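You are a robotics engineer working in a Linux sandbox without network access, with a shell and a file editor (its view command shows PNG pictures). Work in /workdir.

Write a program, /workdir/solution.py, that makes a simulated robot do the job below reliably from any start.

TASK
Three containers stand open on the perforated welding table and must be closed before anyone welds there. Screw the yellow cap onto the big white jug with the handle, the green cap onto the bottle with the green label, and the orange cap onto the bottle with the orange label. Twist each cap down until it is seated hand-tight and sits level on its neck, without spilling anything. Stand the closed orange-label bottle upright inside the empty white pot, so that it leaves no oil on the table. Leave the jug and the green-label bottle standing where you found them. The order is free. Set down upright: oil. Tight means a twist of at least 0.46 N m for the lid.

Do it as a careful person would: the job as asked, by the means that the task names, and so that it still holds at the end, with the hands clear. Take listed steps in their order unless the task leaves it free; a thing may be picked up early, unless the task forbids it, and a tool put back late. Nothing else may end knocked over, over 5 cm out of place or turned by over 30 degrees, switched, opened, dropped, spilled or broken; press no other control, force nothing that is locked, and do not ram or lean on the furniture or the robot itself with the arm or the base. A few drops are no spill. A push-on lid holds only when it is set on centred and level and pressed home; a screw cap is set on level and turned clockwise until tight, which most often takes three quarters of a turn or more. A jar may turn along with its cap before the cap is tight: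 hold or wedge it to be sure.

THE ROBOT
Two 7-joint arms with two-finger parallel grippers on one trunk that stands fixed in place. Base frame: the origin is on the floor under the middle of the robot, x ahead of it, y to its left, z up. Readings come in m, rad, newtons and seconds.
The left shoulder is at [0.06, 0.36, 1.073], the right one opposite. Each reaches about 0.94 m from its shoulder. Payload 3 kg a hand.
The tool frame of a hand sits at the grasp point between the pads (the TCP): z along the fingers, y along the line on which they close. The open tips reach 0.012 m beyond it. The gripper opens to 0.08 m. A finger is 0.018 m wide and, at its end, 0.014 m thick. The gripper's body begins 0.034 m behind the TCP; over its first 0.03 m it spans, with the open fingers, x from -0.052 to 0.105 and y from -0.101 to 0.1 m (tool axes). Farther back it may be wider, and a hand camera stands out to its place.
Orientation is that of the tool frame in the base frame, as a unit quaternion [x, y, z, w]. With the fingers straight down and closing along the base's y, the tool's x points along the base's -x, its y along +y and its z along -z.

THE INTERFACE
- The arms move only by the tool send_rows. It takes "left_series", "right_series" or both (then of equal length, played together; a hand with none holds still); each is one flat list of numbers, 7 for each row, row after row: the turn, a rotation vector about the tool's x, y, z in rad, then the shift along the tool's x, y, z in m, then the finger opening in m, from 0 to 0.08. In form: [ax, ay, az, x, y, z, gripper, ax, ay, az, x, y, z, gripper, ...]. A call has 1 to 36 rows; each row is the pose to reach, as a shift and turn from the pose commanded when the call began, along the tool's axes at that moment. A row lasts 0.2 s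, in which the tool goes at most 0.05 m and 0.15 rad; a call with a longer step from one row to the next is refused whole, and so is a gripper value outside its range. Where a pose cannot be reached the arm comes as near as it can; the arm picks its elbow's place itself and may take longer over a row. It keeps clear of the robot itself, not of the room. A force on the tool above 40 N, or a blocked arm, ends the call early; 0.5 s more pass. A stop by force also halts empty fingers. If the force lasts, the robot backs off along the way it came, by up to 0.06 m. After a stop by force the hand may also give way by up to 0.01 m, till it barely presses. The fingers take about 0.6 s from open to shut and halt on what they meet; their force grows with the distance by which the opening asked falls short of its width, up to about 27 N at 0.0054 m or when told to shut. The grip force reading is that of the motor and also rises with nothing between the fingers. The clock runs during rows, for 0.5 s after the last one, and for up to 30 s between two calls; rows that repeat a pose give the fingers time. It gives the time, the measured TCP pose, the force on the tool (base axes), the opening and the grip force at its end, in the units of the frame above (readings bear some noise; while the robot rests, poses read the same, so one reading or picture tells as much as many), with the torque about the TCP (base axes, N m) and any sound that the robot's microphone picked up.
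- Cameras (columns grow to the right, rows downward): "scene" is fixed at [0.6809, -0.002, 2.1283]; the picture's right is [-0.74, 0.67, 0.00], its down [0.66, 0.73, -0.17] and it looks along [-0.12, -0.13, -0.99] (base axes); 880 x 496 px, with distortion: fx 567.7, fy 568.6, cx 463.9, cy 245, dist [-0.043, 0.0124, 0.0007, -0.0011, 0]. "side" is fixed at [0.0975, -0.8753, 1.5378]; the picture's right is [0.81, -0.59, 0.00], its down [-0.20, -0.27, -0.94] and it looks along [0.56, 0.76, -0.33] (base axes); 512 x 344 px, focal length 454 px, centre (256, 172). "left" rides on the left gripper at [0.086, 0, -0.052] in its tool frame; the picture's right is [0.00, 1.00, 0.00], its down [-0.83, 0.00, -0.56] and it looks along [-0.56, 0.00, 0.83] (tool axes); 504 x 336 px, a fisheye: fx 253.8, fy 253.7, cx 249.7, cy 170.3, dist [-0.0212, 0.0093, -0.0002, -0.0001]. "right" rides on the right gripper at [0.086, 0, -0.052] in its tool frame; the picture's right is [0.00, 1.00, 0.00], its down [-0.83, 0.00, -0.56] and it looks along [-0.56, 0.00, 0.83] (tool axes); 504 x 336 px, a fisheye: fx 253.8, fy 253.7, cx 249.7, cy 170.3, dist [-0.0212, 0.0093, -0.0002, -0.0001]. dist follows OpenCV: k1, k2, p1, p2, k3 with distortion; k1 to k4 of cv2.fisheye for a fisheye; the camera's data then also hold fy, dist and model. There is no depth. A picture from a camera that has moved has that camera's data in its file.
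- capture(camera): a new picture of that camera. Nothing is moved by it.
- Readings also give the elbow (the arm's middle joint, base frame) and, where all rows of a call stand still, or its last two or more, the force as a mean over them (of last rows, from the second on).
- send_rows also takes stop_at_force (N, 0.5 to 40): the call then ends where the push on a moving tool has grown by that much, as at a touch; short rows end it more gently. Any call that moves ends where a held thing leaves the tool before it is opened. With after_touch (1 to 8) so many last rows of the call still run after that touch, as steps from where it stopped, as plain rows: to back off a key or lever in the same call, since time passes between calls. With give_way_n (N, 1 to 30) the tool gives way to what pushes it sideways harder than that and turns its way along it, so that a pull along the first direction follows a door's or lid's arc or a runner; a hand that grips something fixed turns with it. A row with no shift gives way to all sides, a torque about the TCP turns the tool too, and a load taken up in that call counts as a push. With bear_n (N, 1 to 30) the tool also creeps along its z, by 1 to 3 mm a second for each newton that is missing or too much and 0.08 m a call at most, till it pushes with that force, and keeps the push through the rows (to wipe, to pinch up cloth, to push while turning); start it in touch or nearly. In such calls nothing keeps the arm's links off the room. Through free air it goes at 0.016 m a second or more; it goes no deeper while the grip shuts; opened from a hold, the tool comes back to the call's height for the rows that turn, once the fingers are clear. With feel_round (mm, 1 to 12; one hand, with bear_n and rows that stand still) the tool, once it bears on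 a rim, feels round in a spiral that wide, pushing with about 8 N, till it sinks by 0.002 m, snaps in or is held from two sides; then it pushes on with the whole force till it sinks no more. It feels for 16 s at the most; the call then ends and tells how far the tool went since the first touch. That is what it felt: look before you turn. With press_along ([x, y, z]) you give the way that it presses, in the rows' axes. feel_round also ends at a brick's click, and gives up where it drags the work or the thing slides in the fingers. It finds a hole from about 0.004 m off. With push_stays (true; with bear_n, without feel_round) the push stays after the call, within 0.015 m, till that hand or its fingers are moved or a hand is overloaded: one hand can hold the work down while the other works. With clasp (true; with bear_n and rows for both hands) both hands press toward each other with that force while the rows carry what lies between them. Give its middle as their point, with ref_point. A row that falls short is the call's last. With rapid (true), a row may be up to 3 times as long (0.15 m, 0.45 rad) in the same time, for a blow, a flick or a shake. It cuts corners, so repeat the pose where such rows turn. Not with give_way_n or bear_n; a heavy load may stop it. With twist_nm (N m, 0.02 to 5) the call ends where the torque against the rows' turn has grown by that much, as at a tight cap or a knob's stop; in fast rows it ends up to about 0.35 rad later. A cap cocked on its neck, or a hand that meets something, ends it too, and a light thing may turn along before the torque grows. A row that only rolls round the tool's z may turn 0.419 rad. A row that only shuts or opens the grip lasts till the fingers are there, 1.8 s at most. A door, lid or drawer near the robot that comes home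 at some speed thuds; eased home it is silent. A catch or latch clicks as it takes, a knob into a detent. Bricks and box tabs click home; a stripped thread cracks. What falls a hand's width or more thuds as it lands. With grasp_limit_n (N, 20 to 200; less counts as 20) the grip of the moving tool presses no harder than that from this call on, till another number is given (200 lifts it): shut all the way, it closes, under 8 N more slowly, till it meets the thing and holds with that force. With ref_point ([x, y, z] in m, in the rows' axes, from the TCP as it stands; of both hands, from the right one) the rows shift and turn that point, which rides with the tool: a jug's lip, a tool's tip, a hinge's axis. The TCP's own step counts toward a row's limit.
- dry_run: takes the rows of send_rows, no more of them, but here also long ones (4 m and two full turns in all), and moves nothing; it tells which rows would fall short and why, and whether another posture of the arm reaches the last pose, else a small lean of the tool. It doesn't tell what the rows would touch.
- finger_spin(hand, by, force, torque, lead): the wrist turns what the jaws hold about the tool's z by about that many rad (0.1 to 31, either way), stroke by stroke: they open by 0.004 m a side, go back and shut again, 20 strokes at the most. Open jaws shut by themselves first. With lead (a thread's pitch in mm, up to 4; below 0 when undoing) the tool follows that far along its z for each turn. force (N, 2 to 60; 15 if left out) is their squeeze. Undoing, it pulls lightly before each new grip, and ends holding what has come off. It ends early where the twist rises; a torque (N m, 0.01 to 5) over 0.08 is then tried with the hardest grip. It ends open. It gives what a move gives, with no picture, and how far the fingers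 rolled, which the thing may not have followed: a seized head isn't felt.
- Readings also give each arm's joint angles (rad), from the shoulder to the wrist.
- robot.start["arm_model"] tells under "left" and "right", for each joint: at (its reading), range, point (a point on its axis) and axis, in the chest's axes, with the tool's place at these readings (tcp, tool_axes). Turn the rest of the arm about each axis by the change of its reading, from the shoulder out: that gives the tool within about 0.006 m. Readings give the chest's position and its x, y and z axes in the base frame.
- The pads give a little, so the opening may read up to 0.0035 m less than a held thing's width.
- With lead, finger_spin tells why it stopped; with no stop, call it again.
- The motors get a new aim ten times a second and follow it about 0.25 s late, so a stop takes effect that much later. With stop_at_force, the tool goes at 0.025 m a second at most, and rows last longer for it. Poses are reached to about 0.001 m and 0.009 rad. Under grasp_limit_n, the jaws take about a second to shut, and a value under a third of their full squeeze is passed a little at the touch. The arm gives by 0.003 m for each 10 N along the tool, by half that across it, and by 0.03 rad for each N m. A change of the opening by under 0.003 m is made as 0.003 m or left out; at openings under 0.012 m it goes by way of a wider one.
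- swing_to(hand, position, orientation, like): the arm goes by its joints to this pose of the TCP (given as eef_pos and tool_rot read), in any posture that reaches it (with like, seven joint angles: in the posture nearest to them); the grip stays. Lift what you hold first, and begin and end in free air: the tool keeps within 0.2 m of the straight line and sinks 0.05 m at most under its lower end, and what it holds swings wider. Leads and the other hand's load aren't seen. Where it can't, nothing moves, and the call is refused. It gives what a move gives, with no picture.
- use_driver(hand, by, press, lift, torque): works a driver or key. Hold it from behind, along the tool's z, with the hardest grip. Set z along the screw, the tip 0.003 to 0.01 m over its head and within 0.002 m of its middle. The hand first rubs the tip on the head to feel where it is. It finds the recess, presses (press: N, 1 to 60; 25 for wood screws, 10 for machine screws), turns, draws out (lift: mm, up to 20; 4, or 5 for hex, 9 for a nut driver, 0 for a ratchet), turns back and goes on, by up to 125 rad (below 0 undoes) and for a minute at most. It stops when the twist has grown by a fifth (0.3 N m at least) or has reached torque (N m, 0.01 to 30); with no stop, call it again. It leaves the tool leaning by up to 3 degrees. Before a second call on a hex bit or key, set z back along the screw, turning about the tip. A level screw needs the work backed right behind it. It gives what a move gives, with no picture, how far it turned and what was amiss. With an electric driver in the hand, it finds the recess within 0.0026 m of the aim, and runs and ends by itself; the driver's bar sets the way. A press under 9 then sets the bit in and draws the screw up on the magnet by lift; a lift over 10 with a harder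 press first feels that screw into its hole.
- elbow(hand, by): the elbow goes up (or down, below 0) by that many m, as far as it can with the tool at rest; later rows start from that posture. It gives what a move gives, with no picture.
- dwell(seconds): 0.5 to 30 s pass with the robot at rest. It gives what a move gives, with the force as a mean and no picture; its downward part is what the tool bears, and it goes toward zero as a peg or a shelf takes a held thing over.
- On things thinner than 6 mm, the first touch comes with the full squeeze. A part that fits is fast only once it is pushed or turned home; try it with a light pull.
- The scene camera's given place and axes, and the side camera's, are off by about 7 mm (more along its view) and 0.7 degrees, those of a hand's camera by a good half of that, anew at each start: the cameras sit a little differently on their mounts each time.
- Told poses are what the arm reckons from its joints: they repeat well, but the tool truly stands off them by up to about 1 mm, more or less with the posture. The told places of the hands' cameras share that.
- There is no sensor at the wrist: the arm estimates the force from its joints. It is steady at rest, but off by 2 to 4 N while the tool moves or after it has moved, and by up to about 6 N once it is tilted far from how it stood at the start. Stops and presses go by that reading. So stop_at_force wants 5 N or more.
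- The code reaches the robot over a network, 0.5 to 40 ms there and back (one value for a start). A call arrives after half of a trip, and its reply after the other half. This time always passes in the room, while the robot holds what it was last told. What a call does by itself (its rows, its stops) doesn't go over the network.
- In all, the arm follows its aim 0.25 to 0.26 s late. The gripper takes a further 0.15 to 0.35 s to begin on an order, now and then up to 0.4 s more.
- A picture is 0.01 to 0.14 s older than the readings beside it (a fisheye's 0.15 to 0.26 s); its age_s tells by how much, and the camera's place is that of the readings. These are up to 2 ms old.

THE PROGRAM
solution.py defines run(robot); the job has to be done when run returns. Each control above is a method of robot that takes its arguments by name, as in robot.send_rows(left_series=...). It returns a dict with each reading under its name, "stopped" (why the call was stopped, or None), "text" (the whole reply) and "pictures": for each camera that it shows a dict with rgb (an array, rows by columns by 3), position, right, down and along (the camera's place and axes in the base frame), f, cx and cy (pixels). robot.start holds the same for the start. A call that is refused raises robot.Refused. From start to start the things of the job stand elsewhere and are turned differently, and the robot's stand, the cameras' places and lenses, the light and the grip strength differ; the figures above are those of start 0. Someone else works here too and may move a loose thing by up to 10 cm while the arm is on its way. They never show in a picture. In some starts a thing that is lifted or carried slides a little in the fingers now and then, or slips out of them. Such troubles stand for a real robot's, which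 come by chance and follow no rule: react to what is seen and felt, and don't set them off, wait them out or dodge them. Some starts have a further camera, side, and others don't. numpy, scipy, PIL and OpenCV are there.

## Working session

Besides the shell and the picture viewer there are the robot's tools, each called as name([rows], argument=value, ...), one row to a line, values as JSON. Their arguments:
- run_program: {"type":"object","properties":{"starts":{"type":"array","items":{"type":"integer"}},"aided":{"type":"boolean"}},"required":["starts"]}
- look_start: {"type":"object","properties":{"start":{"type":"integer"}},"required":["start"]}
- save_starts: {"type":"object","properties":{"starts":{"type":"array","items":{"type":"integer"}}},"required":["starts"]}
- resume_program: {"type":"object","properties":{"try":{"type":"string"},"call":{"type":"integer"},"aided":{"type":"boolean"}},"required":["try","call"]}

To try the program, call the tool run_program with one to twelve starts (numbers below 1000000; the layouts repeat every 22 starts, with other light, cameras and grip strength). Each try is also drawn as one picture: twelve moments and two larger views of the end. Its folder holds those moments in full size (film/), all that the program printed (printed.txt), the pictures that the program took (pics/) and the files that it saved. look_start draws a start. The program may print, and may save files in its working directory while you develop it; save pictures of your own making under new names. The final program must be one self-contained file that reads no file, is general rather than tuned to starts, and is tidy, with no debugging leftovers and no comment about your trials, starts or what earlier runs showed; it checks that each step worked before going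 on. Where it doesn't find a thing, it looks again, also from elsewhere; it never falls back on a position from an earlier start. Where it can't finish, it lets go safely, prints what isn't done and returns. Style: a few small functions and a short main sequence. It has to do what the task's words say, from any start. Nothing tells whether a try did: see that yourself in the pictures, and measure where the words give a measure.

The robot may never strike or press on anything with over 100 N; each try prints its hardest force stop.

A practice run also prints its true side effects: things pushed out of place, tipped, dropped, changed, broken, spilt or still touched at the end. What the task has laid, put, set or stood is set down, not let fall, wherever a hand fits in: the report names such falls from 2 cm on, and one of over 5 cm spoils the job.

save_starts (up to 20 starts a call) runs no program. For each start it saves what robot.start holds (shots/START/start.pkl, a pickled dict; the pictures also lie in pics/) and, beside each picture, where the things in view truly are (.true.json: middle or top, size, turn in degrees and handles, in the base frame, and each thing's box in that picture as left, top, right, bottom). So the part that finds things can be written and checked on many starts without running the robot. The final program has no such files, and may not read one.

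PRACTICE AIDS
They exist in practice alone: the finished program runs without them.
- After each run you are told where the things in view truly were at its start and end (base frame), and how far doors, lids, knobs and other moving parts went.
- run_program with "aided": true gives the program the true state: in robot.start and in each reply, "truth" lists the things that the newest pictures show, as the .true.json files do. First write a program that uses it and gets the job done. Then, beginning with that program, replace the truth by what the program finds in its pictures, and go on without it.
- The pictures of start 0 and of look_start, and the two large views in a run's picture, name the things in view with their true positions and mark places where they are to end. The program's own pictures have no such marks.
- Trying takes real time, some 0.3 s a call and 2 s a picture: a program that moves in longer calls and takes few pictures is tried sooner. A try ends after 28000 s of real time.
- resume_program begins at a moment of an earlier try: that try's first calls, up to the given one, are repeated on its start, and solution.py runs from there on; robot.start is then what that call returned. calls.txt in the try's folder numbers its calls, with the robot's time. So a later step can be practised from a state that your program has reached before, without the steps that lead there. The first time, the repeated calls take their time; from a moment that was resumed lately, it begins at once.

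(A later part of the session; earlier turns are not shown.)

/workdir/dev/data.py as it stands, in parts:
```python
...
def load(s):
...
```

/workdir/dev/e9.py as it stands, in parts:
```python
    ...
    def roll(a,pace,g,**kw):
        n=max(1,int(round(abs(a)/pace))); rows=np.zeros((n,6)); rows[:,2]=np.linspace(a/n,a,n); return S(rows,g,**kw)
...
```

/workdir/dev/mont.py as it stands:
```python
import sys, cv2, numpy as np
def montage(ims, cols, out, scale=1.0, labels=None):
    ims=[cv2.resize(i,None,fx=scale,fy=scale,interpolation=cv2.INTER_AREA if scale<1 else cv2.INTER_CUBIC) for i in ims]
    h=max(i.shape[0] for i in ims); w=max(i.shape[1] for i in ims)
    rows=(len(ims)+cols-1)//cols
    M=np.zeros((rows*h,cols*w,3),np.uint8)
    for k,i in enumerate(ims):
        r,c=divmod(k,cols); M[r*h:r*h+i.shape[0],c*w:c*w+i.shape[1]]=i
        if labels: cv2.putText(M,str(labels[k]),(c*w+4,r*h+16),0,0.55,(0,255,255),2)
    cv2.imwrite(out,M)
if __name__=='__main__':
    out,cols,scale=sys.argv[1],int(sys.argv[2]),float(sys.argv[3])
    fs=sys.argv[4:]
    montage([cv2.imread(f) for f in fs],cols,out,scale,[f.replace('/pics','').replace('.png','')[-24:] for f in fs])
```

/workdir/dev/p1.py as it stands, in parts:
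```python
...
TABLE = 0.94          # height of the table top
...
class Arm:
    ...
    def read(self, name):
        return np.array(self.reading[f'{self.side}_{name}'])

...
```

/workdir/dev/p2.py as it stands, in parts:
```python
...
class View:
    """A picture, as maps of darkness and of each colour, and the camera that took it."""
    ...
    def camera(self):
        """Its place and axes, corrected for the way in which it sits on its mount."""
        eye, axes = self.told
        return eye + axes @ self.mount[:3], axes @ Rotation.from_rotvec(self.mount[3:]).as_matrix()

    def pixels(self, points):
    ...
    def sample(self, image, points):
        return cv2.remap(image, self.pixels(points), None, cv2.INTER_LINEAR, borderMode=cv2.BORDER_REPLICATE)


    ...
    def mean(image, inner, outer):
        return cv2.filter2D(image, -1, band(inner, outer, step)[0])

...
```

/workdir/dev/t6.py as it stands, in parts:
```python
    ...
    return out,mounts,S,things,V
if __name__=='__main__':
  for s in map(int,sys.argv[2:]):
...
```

View /workdir/dev/m1.png

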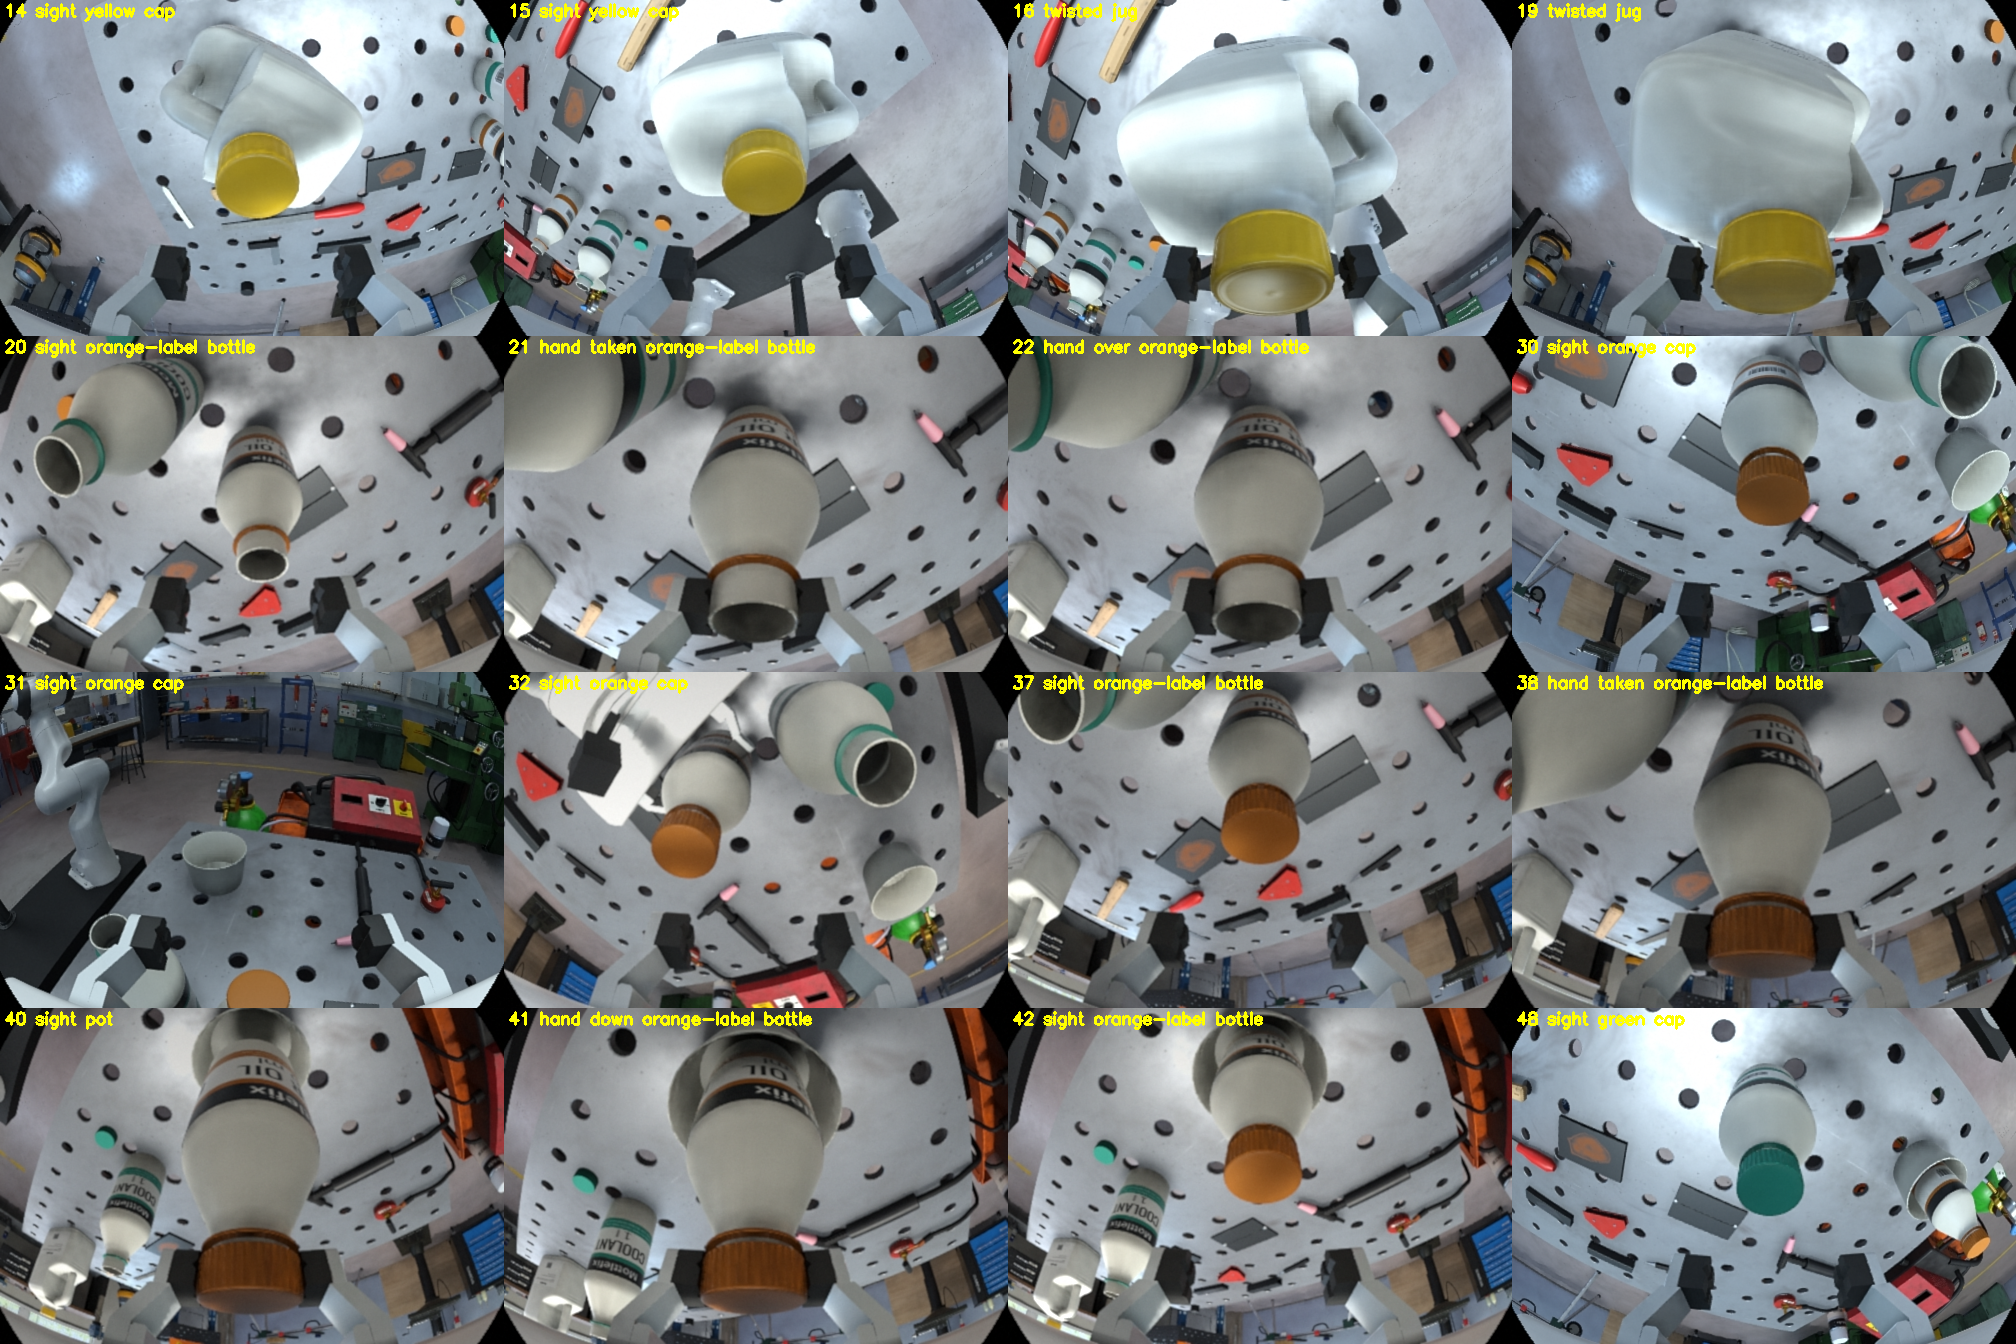

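```bash
cd /workdir/dev && cat > t11.py <<'E'
import data,sys,pickle
exec(open('p1.py').read()+open('p2.py').read())
from mont import montage
M=pickle.load(open('mounts.pkl','rb'))
ims=[]
a=np.linspace(0,2*np.pi,24,endpoint=False)+0.13
for s in map(int,sys.argv[1:]):
    D=data.load(s); T=D['T']; c=np.array([*T['jug'],TABLE]); R=Rotation.from_euler('z',T['jugyaw'])
    for l in D['log'][:12]:
        mt=M[s][l['cam']] if s in M else M[(s,l['cam'])]
        v=View(l['pic'],mt)
        u=v.pixels(c+[0,0,0.12])
        if not(0<u[0]<v.dark.shape[1] and 0<u[1]<v.dark.shape[0]) or l['tag'].startswith(('sight','hand taken')): continue
        half=int(0.16/np.linalg.norm(v.camera[0]-c-[0,0,.12])*v.lens['f']); u0=np.round(u).astype(int)-half; k=330/(2*half)
        im=cv2.resize(np.pad(l['pic']['rgb'],((300,300),(300,300),(0,0)))[u0[1]+300:u0[1]+300+2*half,u0[0]+300:u0[0]+300+2*half,::-1],(330,330),interpolation=cv2.INTER_CUBIC)
        for h,col in (0.0,(0,0,255)),(0.16,(255,0,0)):
            P=c+R.apply(np.c_[0.02*np.cos(a)+0.065*np.sign(np.cos(a)),0.02*np.sin(a)+0.039*np.sign(np.sin(a)),0*a+h])
            cv2.polylines(im,[np.round((v.pixels(P)-u0+.5)*k).astype(np.int32)],True,col,1)
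        ims.append(im)
montage(ims[:24],6,'m1.png',1)
E
python3 -c "
import pickle; M=pickle.load(open('mounts.pkl','rb')); print(type(M),list(M)[:4])"; python3 t11.py 46 47 50 52
```

```text
<class 'dict'> [(44, 'scene'), (44, 'left'), (44, 'right'), (45, 'scene')]
```

View /workdir/dev/m1.png

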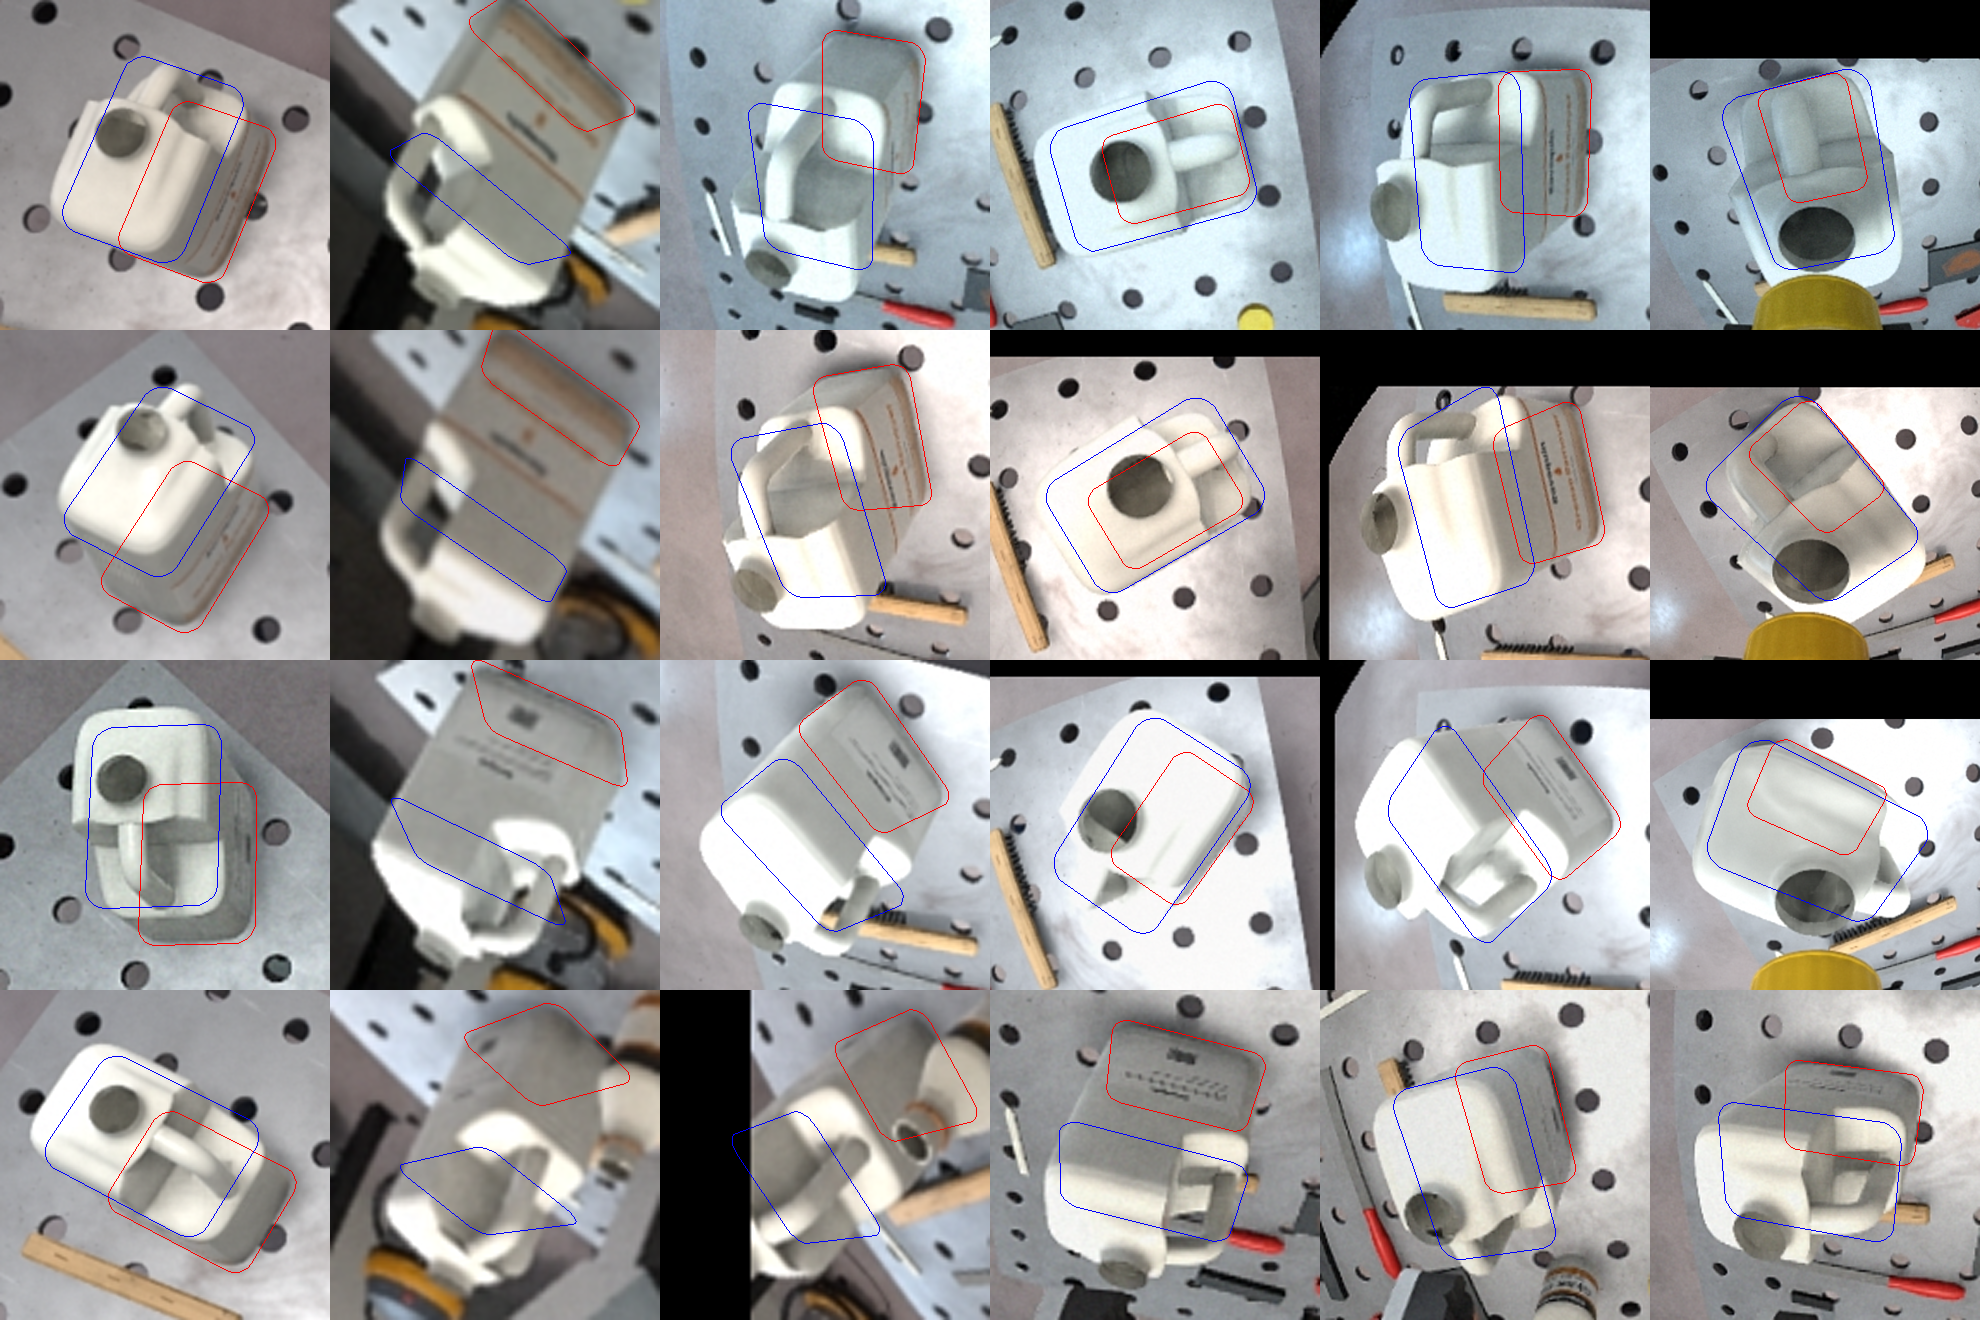

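```bash
cd /workdir/dev && cat > t12.py <<'E'
import data,sys,pickle
exec(open('p1.py').read()+open('p2.py').read())
M=pickle.load(open('mounts.pkl','rb'))
def scores(views,c,H):
    yaws=np.radians(np.arange(0,360,2))
    along=np.linspace(-1,1,12)
    # sides: +x end, +y, -x end, -y
    spots=np.r_[0.085+0.04j*along, 0.065*along+0.059j, -0.085+0.04j*along, 0.065*along-0.059j]
    normals=np.repeat([1,1j,-1,-1j],12)
    turn=np.exp(1j*yaws)[:,None]
    out=np.zeros((len(views),len(H),len(yaws),48))
    for i,v in enumerate(views):
        for j,h in enumerate(H):
            def at(d):
                z=(spots+d*normals)*turn
                return c+np.dstack([z.real,z.imag,0*z.real+h])
            e=np.clip(np.linalg.norm(v.sample(v.rgb,at(-0.004))-v.sample(v.rgb,at(0.004)),axis=2),0,30)/30
            eye=v.camera[0]-c; facing=((eye[0]-1j*eye[1])*normals*turn).real>(spots*normals.conj()).real
            out[i,j]=e*v.sample(v.clear,at(0))*(facing if h<0.05 else ~facing)
    return yaws,out
if __name__=='__main__':
    H=[0.0,0.008,0.016,0.1,0.11,0.12,0.13,0.14,0.16,0.17,0.18,0.19,0.2,0.21]
    R=[]
    for s in range(44,66):
        D=data.load(s); T=D['T']; c=np.array([*T['jug'],TABLE])
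        V=[View(l['pic'],M[s,l['cam']]) for l in D['log'][:9]]
        yaws,o=scores(V,c,H)
        k=int(round(T['jugyaw']/np.radians(2)))
        R.append(np.roll(o,-k,axis=2))
    R=np.array(R); np.save('R.npy',R.astype(np.float32))
    m=R.sum(1).mean(0)
    np.set_printoptions(linewidth=200,precision=1,suppress=True)
    for j,h in enumerate(H): print(h,(m[j,0]-m[j].mean(0)).reshape(8,6).mean(1))
E
OMP_NUM_THREADS=1 python3 t12.py
```

```text
0.0 [0.5 0.6 1.5 1.7 0.1 0.2 0.2 0.2]
0.008 [0.4 0.4 1.4 1.5 0.2 0.2 0.2 0.2]
0.016 [0.2 0.1 1.5 1.5 0.1 0.1 0.1 0.2]
0.1 [ 0.3  0.4 -0.2 -0.  -0.2 -0.1  0.4  0.6]
0.11 [ 0.5  0.6 -0.1 -0.  -0.3 -0.2  0.3  0.7]
0.12 [ 0.6  0.8 -0.2  0.1 -0.3 -0.1  0.3  0.9]
0.13 [ 0.4  0.5 -0.2  0.1 -0.4 -0.2  0.3  0.8]
0.14 [ 0.3  0.4 -0.2  0.  -0.4 -0.2  0.3  0.7]
0.16 [ 0.2  0.2 -0.1 -0.1 -0.3 -0.2  0.4  0.6]
0.17 [ 0.3  0.2 -0.1 -0.1 -0.2 -0.1  0.3  0.5]
0.18 [ 0.2  0.3 -0.  -0.1 -0.2 -0.   0.4  0.6]
0.19 [ 0.1  0.2  0.2 -0.   0.1  0.2  0.6  0.6]
0.2 [-0.1  0.   0.4  0.   0.7  0.8  1.1  0.7]
0.21 [-0.2 -0.1  0.5 -0.   0.6  0.8  1.4  0.6]
```

```bash
cd /workdir/dev && cat > t13.py <<'E'
import numpy as np
R=np.load('R.npy') # start, view, H, yaw, point
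H=[0.0,0.008,0.016,0.1,0.11,0.12,0.13,0.14,0.16,0.17,0.18,0.19,0.2,0.21]
def ev(name,S):
    if S.shape[1]==180: S=S[:,:90]+S[:,90:]
    e=(S.argmax(1)*2+90)%180-90
    far=S[:,10:81].max(1); m=S.mean(1)
    print(name,e,'ratio',np.round(np.sort((far-m)/(S.max(1)-m))[::-1][:4],2))
for vs,n in (slice(None),'all'),([0],'scene'),([5,6,7,8],'right'),([0,1,5],'home'):
    A=R[:,vs].sum(1).sum(-1)
    ev(n+' foot',A[:,0]); ev(n+' foot+.21',A[:,0]+A[:,13]/2); ev(n+' foot+.12+.21',A[:,0]+A[:,13]/2+A[:,5]/2)
E
python3 t13.py
```

```text
all foot [  0  32  -2  12  -4 -12  -2   6   8 -12   8   0   2  -4  -2  -8   0  -4
  10  -2  -6  -6] ratio [1.   0.9  0.89 0.85]
all foot+.21 [  0  -8   4  12   2  -4  -2   6   8 -12  -2   0   2  -4  -2  -8   0   0
  10  -2   2  -6] ratio [0.8  0.78 0.71 0.7 ]
all foot+.12+.21 [ 0 -8 -6  2  2 -4 -2  2  2 -2 -2  0  2 -2 -2 -8  0  0  6  2  2  0] ratio [0.61 0.61 0.58 0.57]
scene foot [ 4 12  4  2 -4  2 -2  6 -2 -6  0 -2  0 -6  2 10 -2 -4 12 -2 -2 -6] ratio [0.93 0.93 0.82 0.75]
scene foot+.21 [ 0 12  4  2 -4  2 -2  6 -2 -6  0 -2 -2 -6  2 -2  2 -4 12  0  2 -6] ratio [0.66 0.66 0.64 0.62]
scene foot+.12+.21 [ 0  0  4  2  4  2 -2  6 -2 -2  0 -2  0 -2 -4 -2  0  2  2  2 -4  0] ratio [0.75 0.67 0.65 0.61]
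right foot [ -6   6  48  12  -2  -4  -2   4   8 -20  12   0  -4   0  16  -8   0   0
   6 -10  -8   0] ratio [1.   1.   0.99 0.98]
right foot+.21 [ -6   8  -8  12   0  -4  -2   4   8 -22  12   0  -4   0  -6  -8   0   0
   6   2  -6   0] ratio [1.   0.93 0.79 0.76]
right foot+.12+.21 [ -6   6   6   2   0  -4  -2   2  10 -10   4   0   8   0  -6  -8   4   0
   6  -2   0   0] ratio [0.74 0.74 0.66 0.65]
home foot [  0  34   4   4   2 -12  -2   6   8 -14   6   0   2  -4  -2  -8  -2  50
  -8  -2   2  -6] ratio [1.   1.   0.83 0.82]
home foot+.21 [  0   8   4   4   2 -12  -2   6   8  -6   0   0   2  -4  -4  -8  -2   6
  10  -2   2  -6] ratio [0.85 0.71 0.66 0.64]
home foot+.12+.21 [ 0  4  4  2  2  6 -2  6 -2 -2  0  0  2 -2  2 -2  2  0  6  2  2  0] ratio [0.91 0.62 0.61 0.55]
```

```bash
cd /workdir/dev && cat ../runs/015_start{2,3,5,7,10,16}/printed.txt | grep -E "^tighten|  T |  H |rel|stroke" | cut -c1-200; cat ../runs/017_start10/printed.txt ../runs/018_start2/printed.txt | cut -c1-250; cat e11.py
```

```text
tighten jug right 135.0 None
     rel 325.0 vessel -125.0 [  0.   0. 252.] [ 0.576 -0.493  0.94 ]
  stroke 21 grip 42.0 F [-2.2 -0.3 13.4] z 1.208
     rel 110.0 vessel -125.0 [  0.   0. 251.] [ 0.576 -0.493  0.94 ]
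  stroke 42 grip 41.8 F [-2.   0.6 14.2] z 1.2079
     rel 225.0 vessel -153.0 [  0.   0. 250.] [ 0.577 -0.492  0.94 ]
  stroke 63 grip 42.3 F [ 0.6 -0.2 13.8] z 1.2088
     rel 228.0 vessel 62.0 [  0.   0. 250.] [ 0.577 -0.495  0.94 ]
  T 0.13 0.09 7 -6 -1 7 8 3 4 16 11 15 -2 6 15 24 19 -2 27 13 7 26 9 8 14 38 11 5 19 19 16 22 5 20 16 16 25
tighten orange-label bottle left 60.0 -75.0
     rel 282.0 vessel -168.0 [  1.   0. 169.] [ 0.699 -0.016  0.94 ]
  stroke 21 grip 41.5 F [0.5 3.5 7. ] z 1.121
     rel 68.0 vessel -168.0 [  1.   0. 167.] [ 0.699 -0.016  0.94 ]
  stroke 42 grip 41.8 F [-0.5  1.2  7.9] z 1.12
     rel 192.0 vessel -168.0 [  1.   0. 166.] [ 0.699 -0.016  0.94 ]
  stroke 45 grip 41.9 F [-2.6  3.8  7.5] z 1.1219
     rel 193.0 vessel -176.0 [  0.   0. 166.] [ 0.698 -0.013  0.94 ]
  T -0.09 0.09 4 -12 -11 6 -2 7 9 30 30 56 77 97 63 111 67 108 42
  H 0.43 0.09 -17 -23 -12 -14 -11 0 -3 14 37 60 82 79 56 101 52 99 42
tighten green-label bottle right 165.0 -150.0
     rel 293.0 vessel -157.0 [  0.   0. 189.] [ 0.591 -0.013  0.94 ]
  stroke 21 grip 42.1 F [-1.2 -2.2  8.3] z 1.1404
     rel 79.0 vessel -157.0 [  0.   0. 187.] [ 0.591 -0.014  0.94 ]
  stroke 42 grip 41.6 F [ 2.2 -0.9  6.9] z 1.1401
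     rel 203.0 vessel -165.0 [  0.   0. 186.] [ 0.592 -0.013  0.94 ]
  stroke 45 grip 41.4 F [ 1.5 -3.1  8.3] z 1.1419
     rel 203.0 vessel -165.0 [  0.   0. 186.] [ 0.592 -0.013  0.94 ]
  T 0.11 0.08 12 5 -2 7 8 3 -5 16 36 35 69 69 87 53 114 91 66
  H 0.2 0.11 1 7 8 4 7 5 5 27 47 53 67 69 96 81 121 83 71
tighten jug right 105.0 None
     rel 195.0 vessel 105.0 [  0.   0. 252.] [ 0.74  -0.508  0.94 ]
  stroke 21 grip 27.5 F [ 3.6 -0.9 14. ] z 1.2082
     rel 338.0 vessel 104.0 [  0.   0. 251.] [ 0.74  -0.508  0.94 ]
  stroke 42 grip 26.6 F [ 1.6 -0.9 15.5] z 1.2078
     rel 96.0 vessel 80.0 [  0.   0. 250.] [ 0.738 -0.507  0.94 ]
  stroke 49 grip 27.1 F [ 1.  -0.6 16.2] z 1.2081
     rel 97.0 vessel 34.0 [  0.   0. 250.] [ 0.74  -0.506  0.94 ]
  T 0.08 0.07 4 -5 -11 -1 9 5 3 1 18 9 8 22 31 39 23 23 10 21 -1 23 38
tighten orange-label bottle left 75.0 -90.0
     rel 274.0 vessel -176.0 [  0.   0. 169.] [0.741 0.068 0.94 ]
  stroke 21 grip 26.9 F [ 2.1 -2.4  6.9] z 1.1203
     rel 59.0 vessel -176.0 [  0.   0. 167.] [0.741 0.067 0.94 ]
  stroke 42 grip 26.5 F [ 1.1 -0.8  7.6] z 1.1194
     rel 184.0 vessel -176.0 [  0.   0. 166.] [0.741 0.068 0.94 ]
  stroke 45 grip 27.3 F [-1.6 -0.3  5.7] z 1.1221
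     rel 184.0 vessel 166.0 [  0.   0. 166.] [0.74  0.068 0.94 ]
  T 0.09 0.06 -4 -1 -2 0 3 2 -6 4 39 44 72 94 75 56 103 79 48
  H 0.53 0.05 21 21 22 20 25 19 23 31 55 70 98 94 73 69 108 71 55
tighten green-label bottle left 90.0 -105.0
     rel 261.0 vessel 167.0 [  0.   0. 189.] [0.647 0.233 0.94 ]
  stroke 21 grip 27.1 F [-1.9  0.9  8.8] z 1.14
     rel 47.0 vessel 167.0 [  0.   0. 187.] [0.647 0.233 0.94 ]
  stroke 42 grip 27.1 F [0.8 0.  6.4] z 1.1396
     rel 171.0 vessel 167.0 [  0.   0. 186.] [0.646 0.234 0.94 ]
  stroke 45 grip 26.9 F [-1.5 -3.8  8.2] z 1.1425
     rel 171.0 vessel 167.0 [  0.   0. 186.] [0.647 0.234 0.94 ]
  T 0.08 0.07 -5 -1 -6 -16 -20 -5 -7 19 38 47 68 66 31 64 67 34 85
  H 0.49 0.06 -15 -12 -15 -16 -12 -15 4 26 46 57 69 72 44 70 70 60 92
rel 137.0 b 105.0 [0.74, -0.508, 1.074] [0.74, -0.508, 1.202] z [1.191, 1.213] 0
rel 210.0 b 92.0 [0.742, -0.508, 1.074] [0.742, -0.508, 1.201] z [1.19, 1.212] 0
slow 0.14 [6.4, -0.7, 25.6] rel 217.0 b 92.0 [0.741, -0.508, 1.074] [0.74, -0.508, 1.201] z [1.19, 1.213] 0
slow 0.09 [6.3, 0.8, 26.4] rel 224.0 b 92.0 [0.742, -0.508, 1.074] [0.741, -0.508, 1.201] z [1.19, 1.212] 0
slow 0.12 [7.6, -1.0, 24.6] rel 231.0 b 92.0 [0.741, -0.508, 1.074] [0.741, -0.508, 1.201] z [1.19, 1.212] 0
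slow 0.01 [7.1, 0.3, 25.1] rel 237.0 b 92.0 [0.741, -0.508, 1.074] [0.74, -0.508, 1.201] z [1.19, 1.212] 0
slow 0.2 [7.9, 1.0, 24.8] rel 244.0 b 92.0 [0.741, -0.508, 1.074] [0.74, -0.508, 1.201] z [1.19, 1.212] 0
slow 0.3 [6.6, -4.0, 24.4] rel 247.0 b 88.0 [0.74, -0.51, 1.074] [0.74, -0.51, 1.201] z [1.19, 1.212] 0
slow 0.39 [-0.3, -3.1, 25.5] rel 252.0 b 86.0 [0.739, -0.512, 1.074] [0.739, -0.512, 1.201] z [1.19, 1.212] 0
slow 0.43 [0.6, -3.0, 22.7] rel 258.0 b 85.0 [0.738, -0.511, 1.074] [0.738, -0.511, 1.201] z [1.19, 1.212] 0
slow 0.56 [-1.1, -1.2, 23.6] rel 262.0 b 83.0 [0.739, -0.51, 1.074] [0.739, -0.51, 1.201] z [1.19, 1.212] 0
0 0.15 base 0.12 end 0.08 F -1.3 turn 0.29 False 1.2088
0 0.25 base 0.05 end 0.19 F -0.8 turn 0.28 False 1.2099
0 0.35 base 0.03 end 0.1 F 0.7 turn 0.29 False 1.2105
12 0.3 base -0.05 end 0.05 F 0.4 turn 0.01 True 1.21
12 0.4 base -0.04 end -0.05 F -0.4 turn 0.03 True 1.2101
12 0.5 base -0.01 end 0.35 F 12.2 turn 0.28 False 1.2101
12 0.6 base 0.03 end 0.45 F 11.6 turn 0.28 False 1.2097
25 0.45 base 0.12 end 0.04 F 2.4 turn 0.06 True 1.2089
25 0.55 base -0.1 end 0.2 F 23.0 turn 0.29 False 1.2083
25 0.65 base -0.12 end 0.03 F 2.9 turn 0.02 True 1.209
25 0.75 base 0.1 end 0.06 F 1.5 turn 0.11 True 1.2085
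25 0.9 base 0.15 end 0.3 F 24.0 turn 0.28 False 1.2098
rel 266.0 b -46.0 [0.738, -0.514, 1.074] [0.739, -0.513, 1.201] z [1.19, 1.212] 0
[0.6035, -0.5091, 1.2275] rel 79.0 b -176.0 [0.604, -0.509, 1.074] [0.603, -0.509, 1.219] z [1.208, 1.23] 0
None 61.4 9, 0.19]
right_gripper_width: 0.0462
right_grasp_force: 33.2
right_joint angles: [0.319, 0.007, -0.592, 1.7, 0.005, 1.433, -0.077]
right_elbow: [0.1411, -0.3819, 1.3889]
right joints allow a turn about the tool's z of: [2.094, -3.491]
the right tool went since the first touch: [-0.0004, -0.0017, 0.0]
chest position: [-0.0001, 0.0001, 1.073]
chest axes: [[1.0, 0.0, 0.0002], [0.0, 1.0, -0.0001], [-0.0002, 0.0001, 1.0]] [0.6038, -0.5106, 1.2121] [-1.1, 1.9, 8.4] rel 79.0 b -177.0 [0.603, -0.511, 1.074] [0.603, -0.511, 1.203] z [1.192, 1.215] 0
def run(robot):
    r=robot.dwell(seconds=0.5)
    h='right'; z0=r[h+'_eef_pos'][2]
    def S(rows,g,**kw):
        return robot.send_rows(**{h+'_series':np.c_[rows,np.full(len(rows),g)].ravel().tolist()},**kw)
    def rel():
        T=robot.capture(camera=h)['truth']
        b=[t for t in T if t['name'].startswith('grease')][0]; l=[t for t in T if t['name']=='lid' and np.hypot(*(np.array(t['centre'])-b['centre'])[:2])<0.02][0]
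        return f"rel {(b['yaw']-l['yaw']-195)%360} b {b['yaw']} {b['centre']} {l['centre']} z {l['foot_top_z']} {l['tilt']}"
    if r[h+'_gripper_width']<0.05:
        print(r[h+'_eef_pos'],rel())
        r=S(np.zeros((2,6)),0,bear_n=8,feel_round=3); print(r['stopped'],r['time_s'],r['text'][-420:],r[h+'_eef_pos'],r[h+'_contact_force'],rel())
        return
    def roll(a,pace,g,**kw):
        n=max(1,int(round(abs(a)/pace))); rows=np.zeros((n,6)); rows[:,2]=np.linspace(a/n,a,n); return S(rows,g,**kw)
    q0=r[h+'_joint angles'][6]
    def back(a,push):
        S([[0,0,0,0,0,-0.0004*push]],0); S(np.zeros((1,6)),0.06); r=S([[0,0,0,0,0,-0.002]],0.06)
        r=roll(-a,0.33,0.06); r=S([[0,0,0,0,0,r[h+'_eef_pos'][2]-z0]],0.06); return S(np.zeros((1,6)),0)
    S(np.zeros((1,6)),0); S(np.zeros((12,6)),0,bear_n=8); roll(2.4,0.13,0,bear_n=8); print(rel()); back(2.4,8)
    r=roll(1.5,0.13,0); print(rel()); S(np.zeros((12,6)),0,bear_n=25)
    for i in range(9):
        r=roll(0.12,0.03,0,bear_n=25); print('slow',r[h+'_wrist_torque'][2],r[h+'_contact_force'],rel())
    back(2.58,25)
    for p,tws in ((0,(0.15,0.25,0.35)),(12,(0.3,0.4,0.5,0.6)),(25,(0.45,0.55,0.65,0.75,0.9))):
        for tw in tws:
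            kw={'bear_n':p} if p else {}
            a=S(np.zeros((10 if p else 1,6)),0,**kw)
            r=roll(0.3,0.03,0,twist_nm=tw,**kw); d=r[h+'_joint angles'][6]-a[h+'_joint angles'][6]
            print(p,tw,'base',a[h+'_wrist_torque'][2],'end',r[h+'_wrist_torque'][2],'F',r[h+'_contact_force'][2],'turn %.2f'%d,bool(r['stopped']),r[h+'_eef_pos'][2])
            back(d,p)
    print(rel())
```

```bash
cd /workdir/dev && cat tp.py; grep -h "^carry" ../runs/015_*/printed.txt; python3 - <<'E'
import data,numpy as np
from scipy.spatial.transform import Rotation
for s in range(44,66):
    D=data.load(s); o=[]
    for l in D['log']:
        if l['tag'].startswith('hand over'):
            _,ac,al=Rotation.from_quat(l['read'][l['cam']+'_tool_rot']).as_matrix().T
            yaw=np.arctan2(-ac[0],ac[1]); o.append('%s %s %.0f/%.0f'%(l['tag'].split()[2],l['cam'][0],np.degrees(yaw),np.degrees(np.arctan2(al@[np.cos(yaw),np.sin(yaw),0],-al[2]))))
    print(s,o)
E
```

```text
import sys,time,data,numpy as np
from p1 import *
class R: pass
def setup(s,jit=None):
    D=data.load(s); T=D['T']; r=R(); r.start=D['start']
    arms=[Arm(r,'left'),Arm(r,'right')]
    jug,oil,cool,pot=job_things()
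    for t,k in ((jug,'jug'),(oil,'orange bottle'),(cool,'green bottle'),(pot,'pot'),(jug.cap,'yellow cap'),(oil.cap,'orange cap'),(cool.cap,'green cap')): t.place=np.array([*T[k],TABLE])
    jug.yaw=T['jugyaw']
    return arms,jug,oil,cool,pot
def d(p,i=2): return 'NONE' if not p else f'{p.arm.side[0]}{np.degrees(p.path[i,3]):.0f}/{np.degrees(p.path[i,4]):.0f}({p.merit*1000:.0f})'
def sim(arms,jug,oil,cool,pot):
    things=[jug,oil,cool,pot,jug.cap,oil.cap,cool.cap]; floor=Delaunay([t.place[:2] for t in things]); out=''
    for v in (jug,oil,cool):
        oth=lambda *ex:[t for t in things if t not in ex]
        home=v.place.copy()
        try: spot=work_spot(arms,v,oth(v),floor)
        except Setback: out+=' | NOSPOT'; continue
        out+=' |'
        if spot is not v.place: out+=f' mv{np.round((spot-home)[:2]*100).astype(int)} '+d(plan_carry(arms,v,spot,0.008,oth(v)))
        v.place=spot; goal=spot+[0,0,v.shape[-1][1]-0.01]
        # cap
        out+=' c:'+d(plan_carry(arms,v.cap,goal,HOVER,oth(v.cap))); v.cap.place=goal; things.remove(v.cap)
        tw,ho=plan_closing(arms,v,spot,oth(v)); out+=' t:'+d(tw)+(' h:'+d(ho) if ho else '')
        if v is oil: out+=' pot:'+d(plan_carry(arms,v,pot.place+[0,0,.004],0.095,oth(v))); v.place=pot.place.copy()
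        else: v.place=home
    return out
if __name__=='__main__':
  for s in map(int,sys.argv[1:]):
    t0=time.time(); o=sim(*setup(s)); print(f'{s:2d}',o,f'{time.time()-t0:.0f}s',flush=True)
carry yellow cap right [-10.  12.]
carry orange-label bottle left [-30.  24.]
carry orange cap left [-30.  12.]
carry orange-label bottle left [-30.  24.]
carry green cap left [-20.   0.]
carry yellow cap right [10. 12.]
carry yellow cap right [-10.   0.]
carry yellow cap right [-20.   0.]
carry yellow cap right [-10.   0.]
carry orange-label bottle left [-40.   0.]
carry orange cap right [40. 12.]
carry orange-label bottle left [-40.  12.]
carry green cap right [30.  0.]
carry yellow cap right [-20.   0.]
44 ['yellow r -0/0', 'orange r 30/12', 'green l -50/0']
45 ['orange r 10/12', 'green l -70/-24']
46 ['yellow r -10/0', 'orange r 20/0', 'green r 40/0']
47 ['yellow r -20/0', 'orange r 30/0', 'green l -50/12']
48 ['yellow r -10/0', 'orange r 30/0', 'green l -60/0']
49 ['yellow r -10/-0', 'orange r 40/12', 'green r 30/-0']
50 ['yellow r -20/0', 'orange r 30/-0', 'green l -30/12']
51 ['yellow r -20/0', 'orange r 20/-0', 'green r 60/24']
52 ['yellow r 0/-0', 'orange r 20/0', 'green l -20/-0']
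53 ['yellow r -10/0', 'orange r 30/24', 'green l -30/12']
54 ['yellow r -10/12']
55 ['yellow r 0/0', 'orange l -30/0', 'green l -30/0']
56 ['yellow r 0/-0', 'orange r 20/12', 'green l -30/24']
57 ['orange l -10/-0', 'green l -10/-0']
58 ['yellow r -20/0', 'orange r 30/0', 'green l -30/0']
59 ['yellow r -20/0', 'orange r 30/24', 'green r 50/-0']
60 ['yellow r 10/12', 'orange r 70/0', 'green r 70/-0']
61 ['yellow r -10/0', 'orange r 30/0', 'green l -30/-0']
62 ['yellow r 0/0', 'orange r 20/0', 'green l -30/-0']
63 ['yellow r -10/-0', 'orange r 30/0', 'green r 40/-0']
64 ['yellow r 0/-0', 'orange r 40/-0', 'green r 70/0']
65 ['yellow r -10/0', 'orange r 30/0', 'green r 30/0']
```

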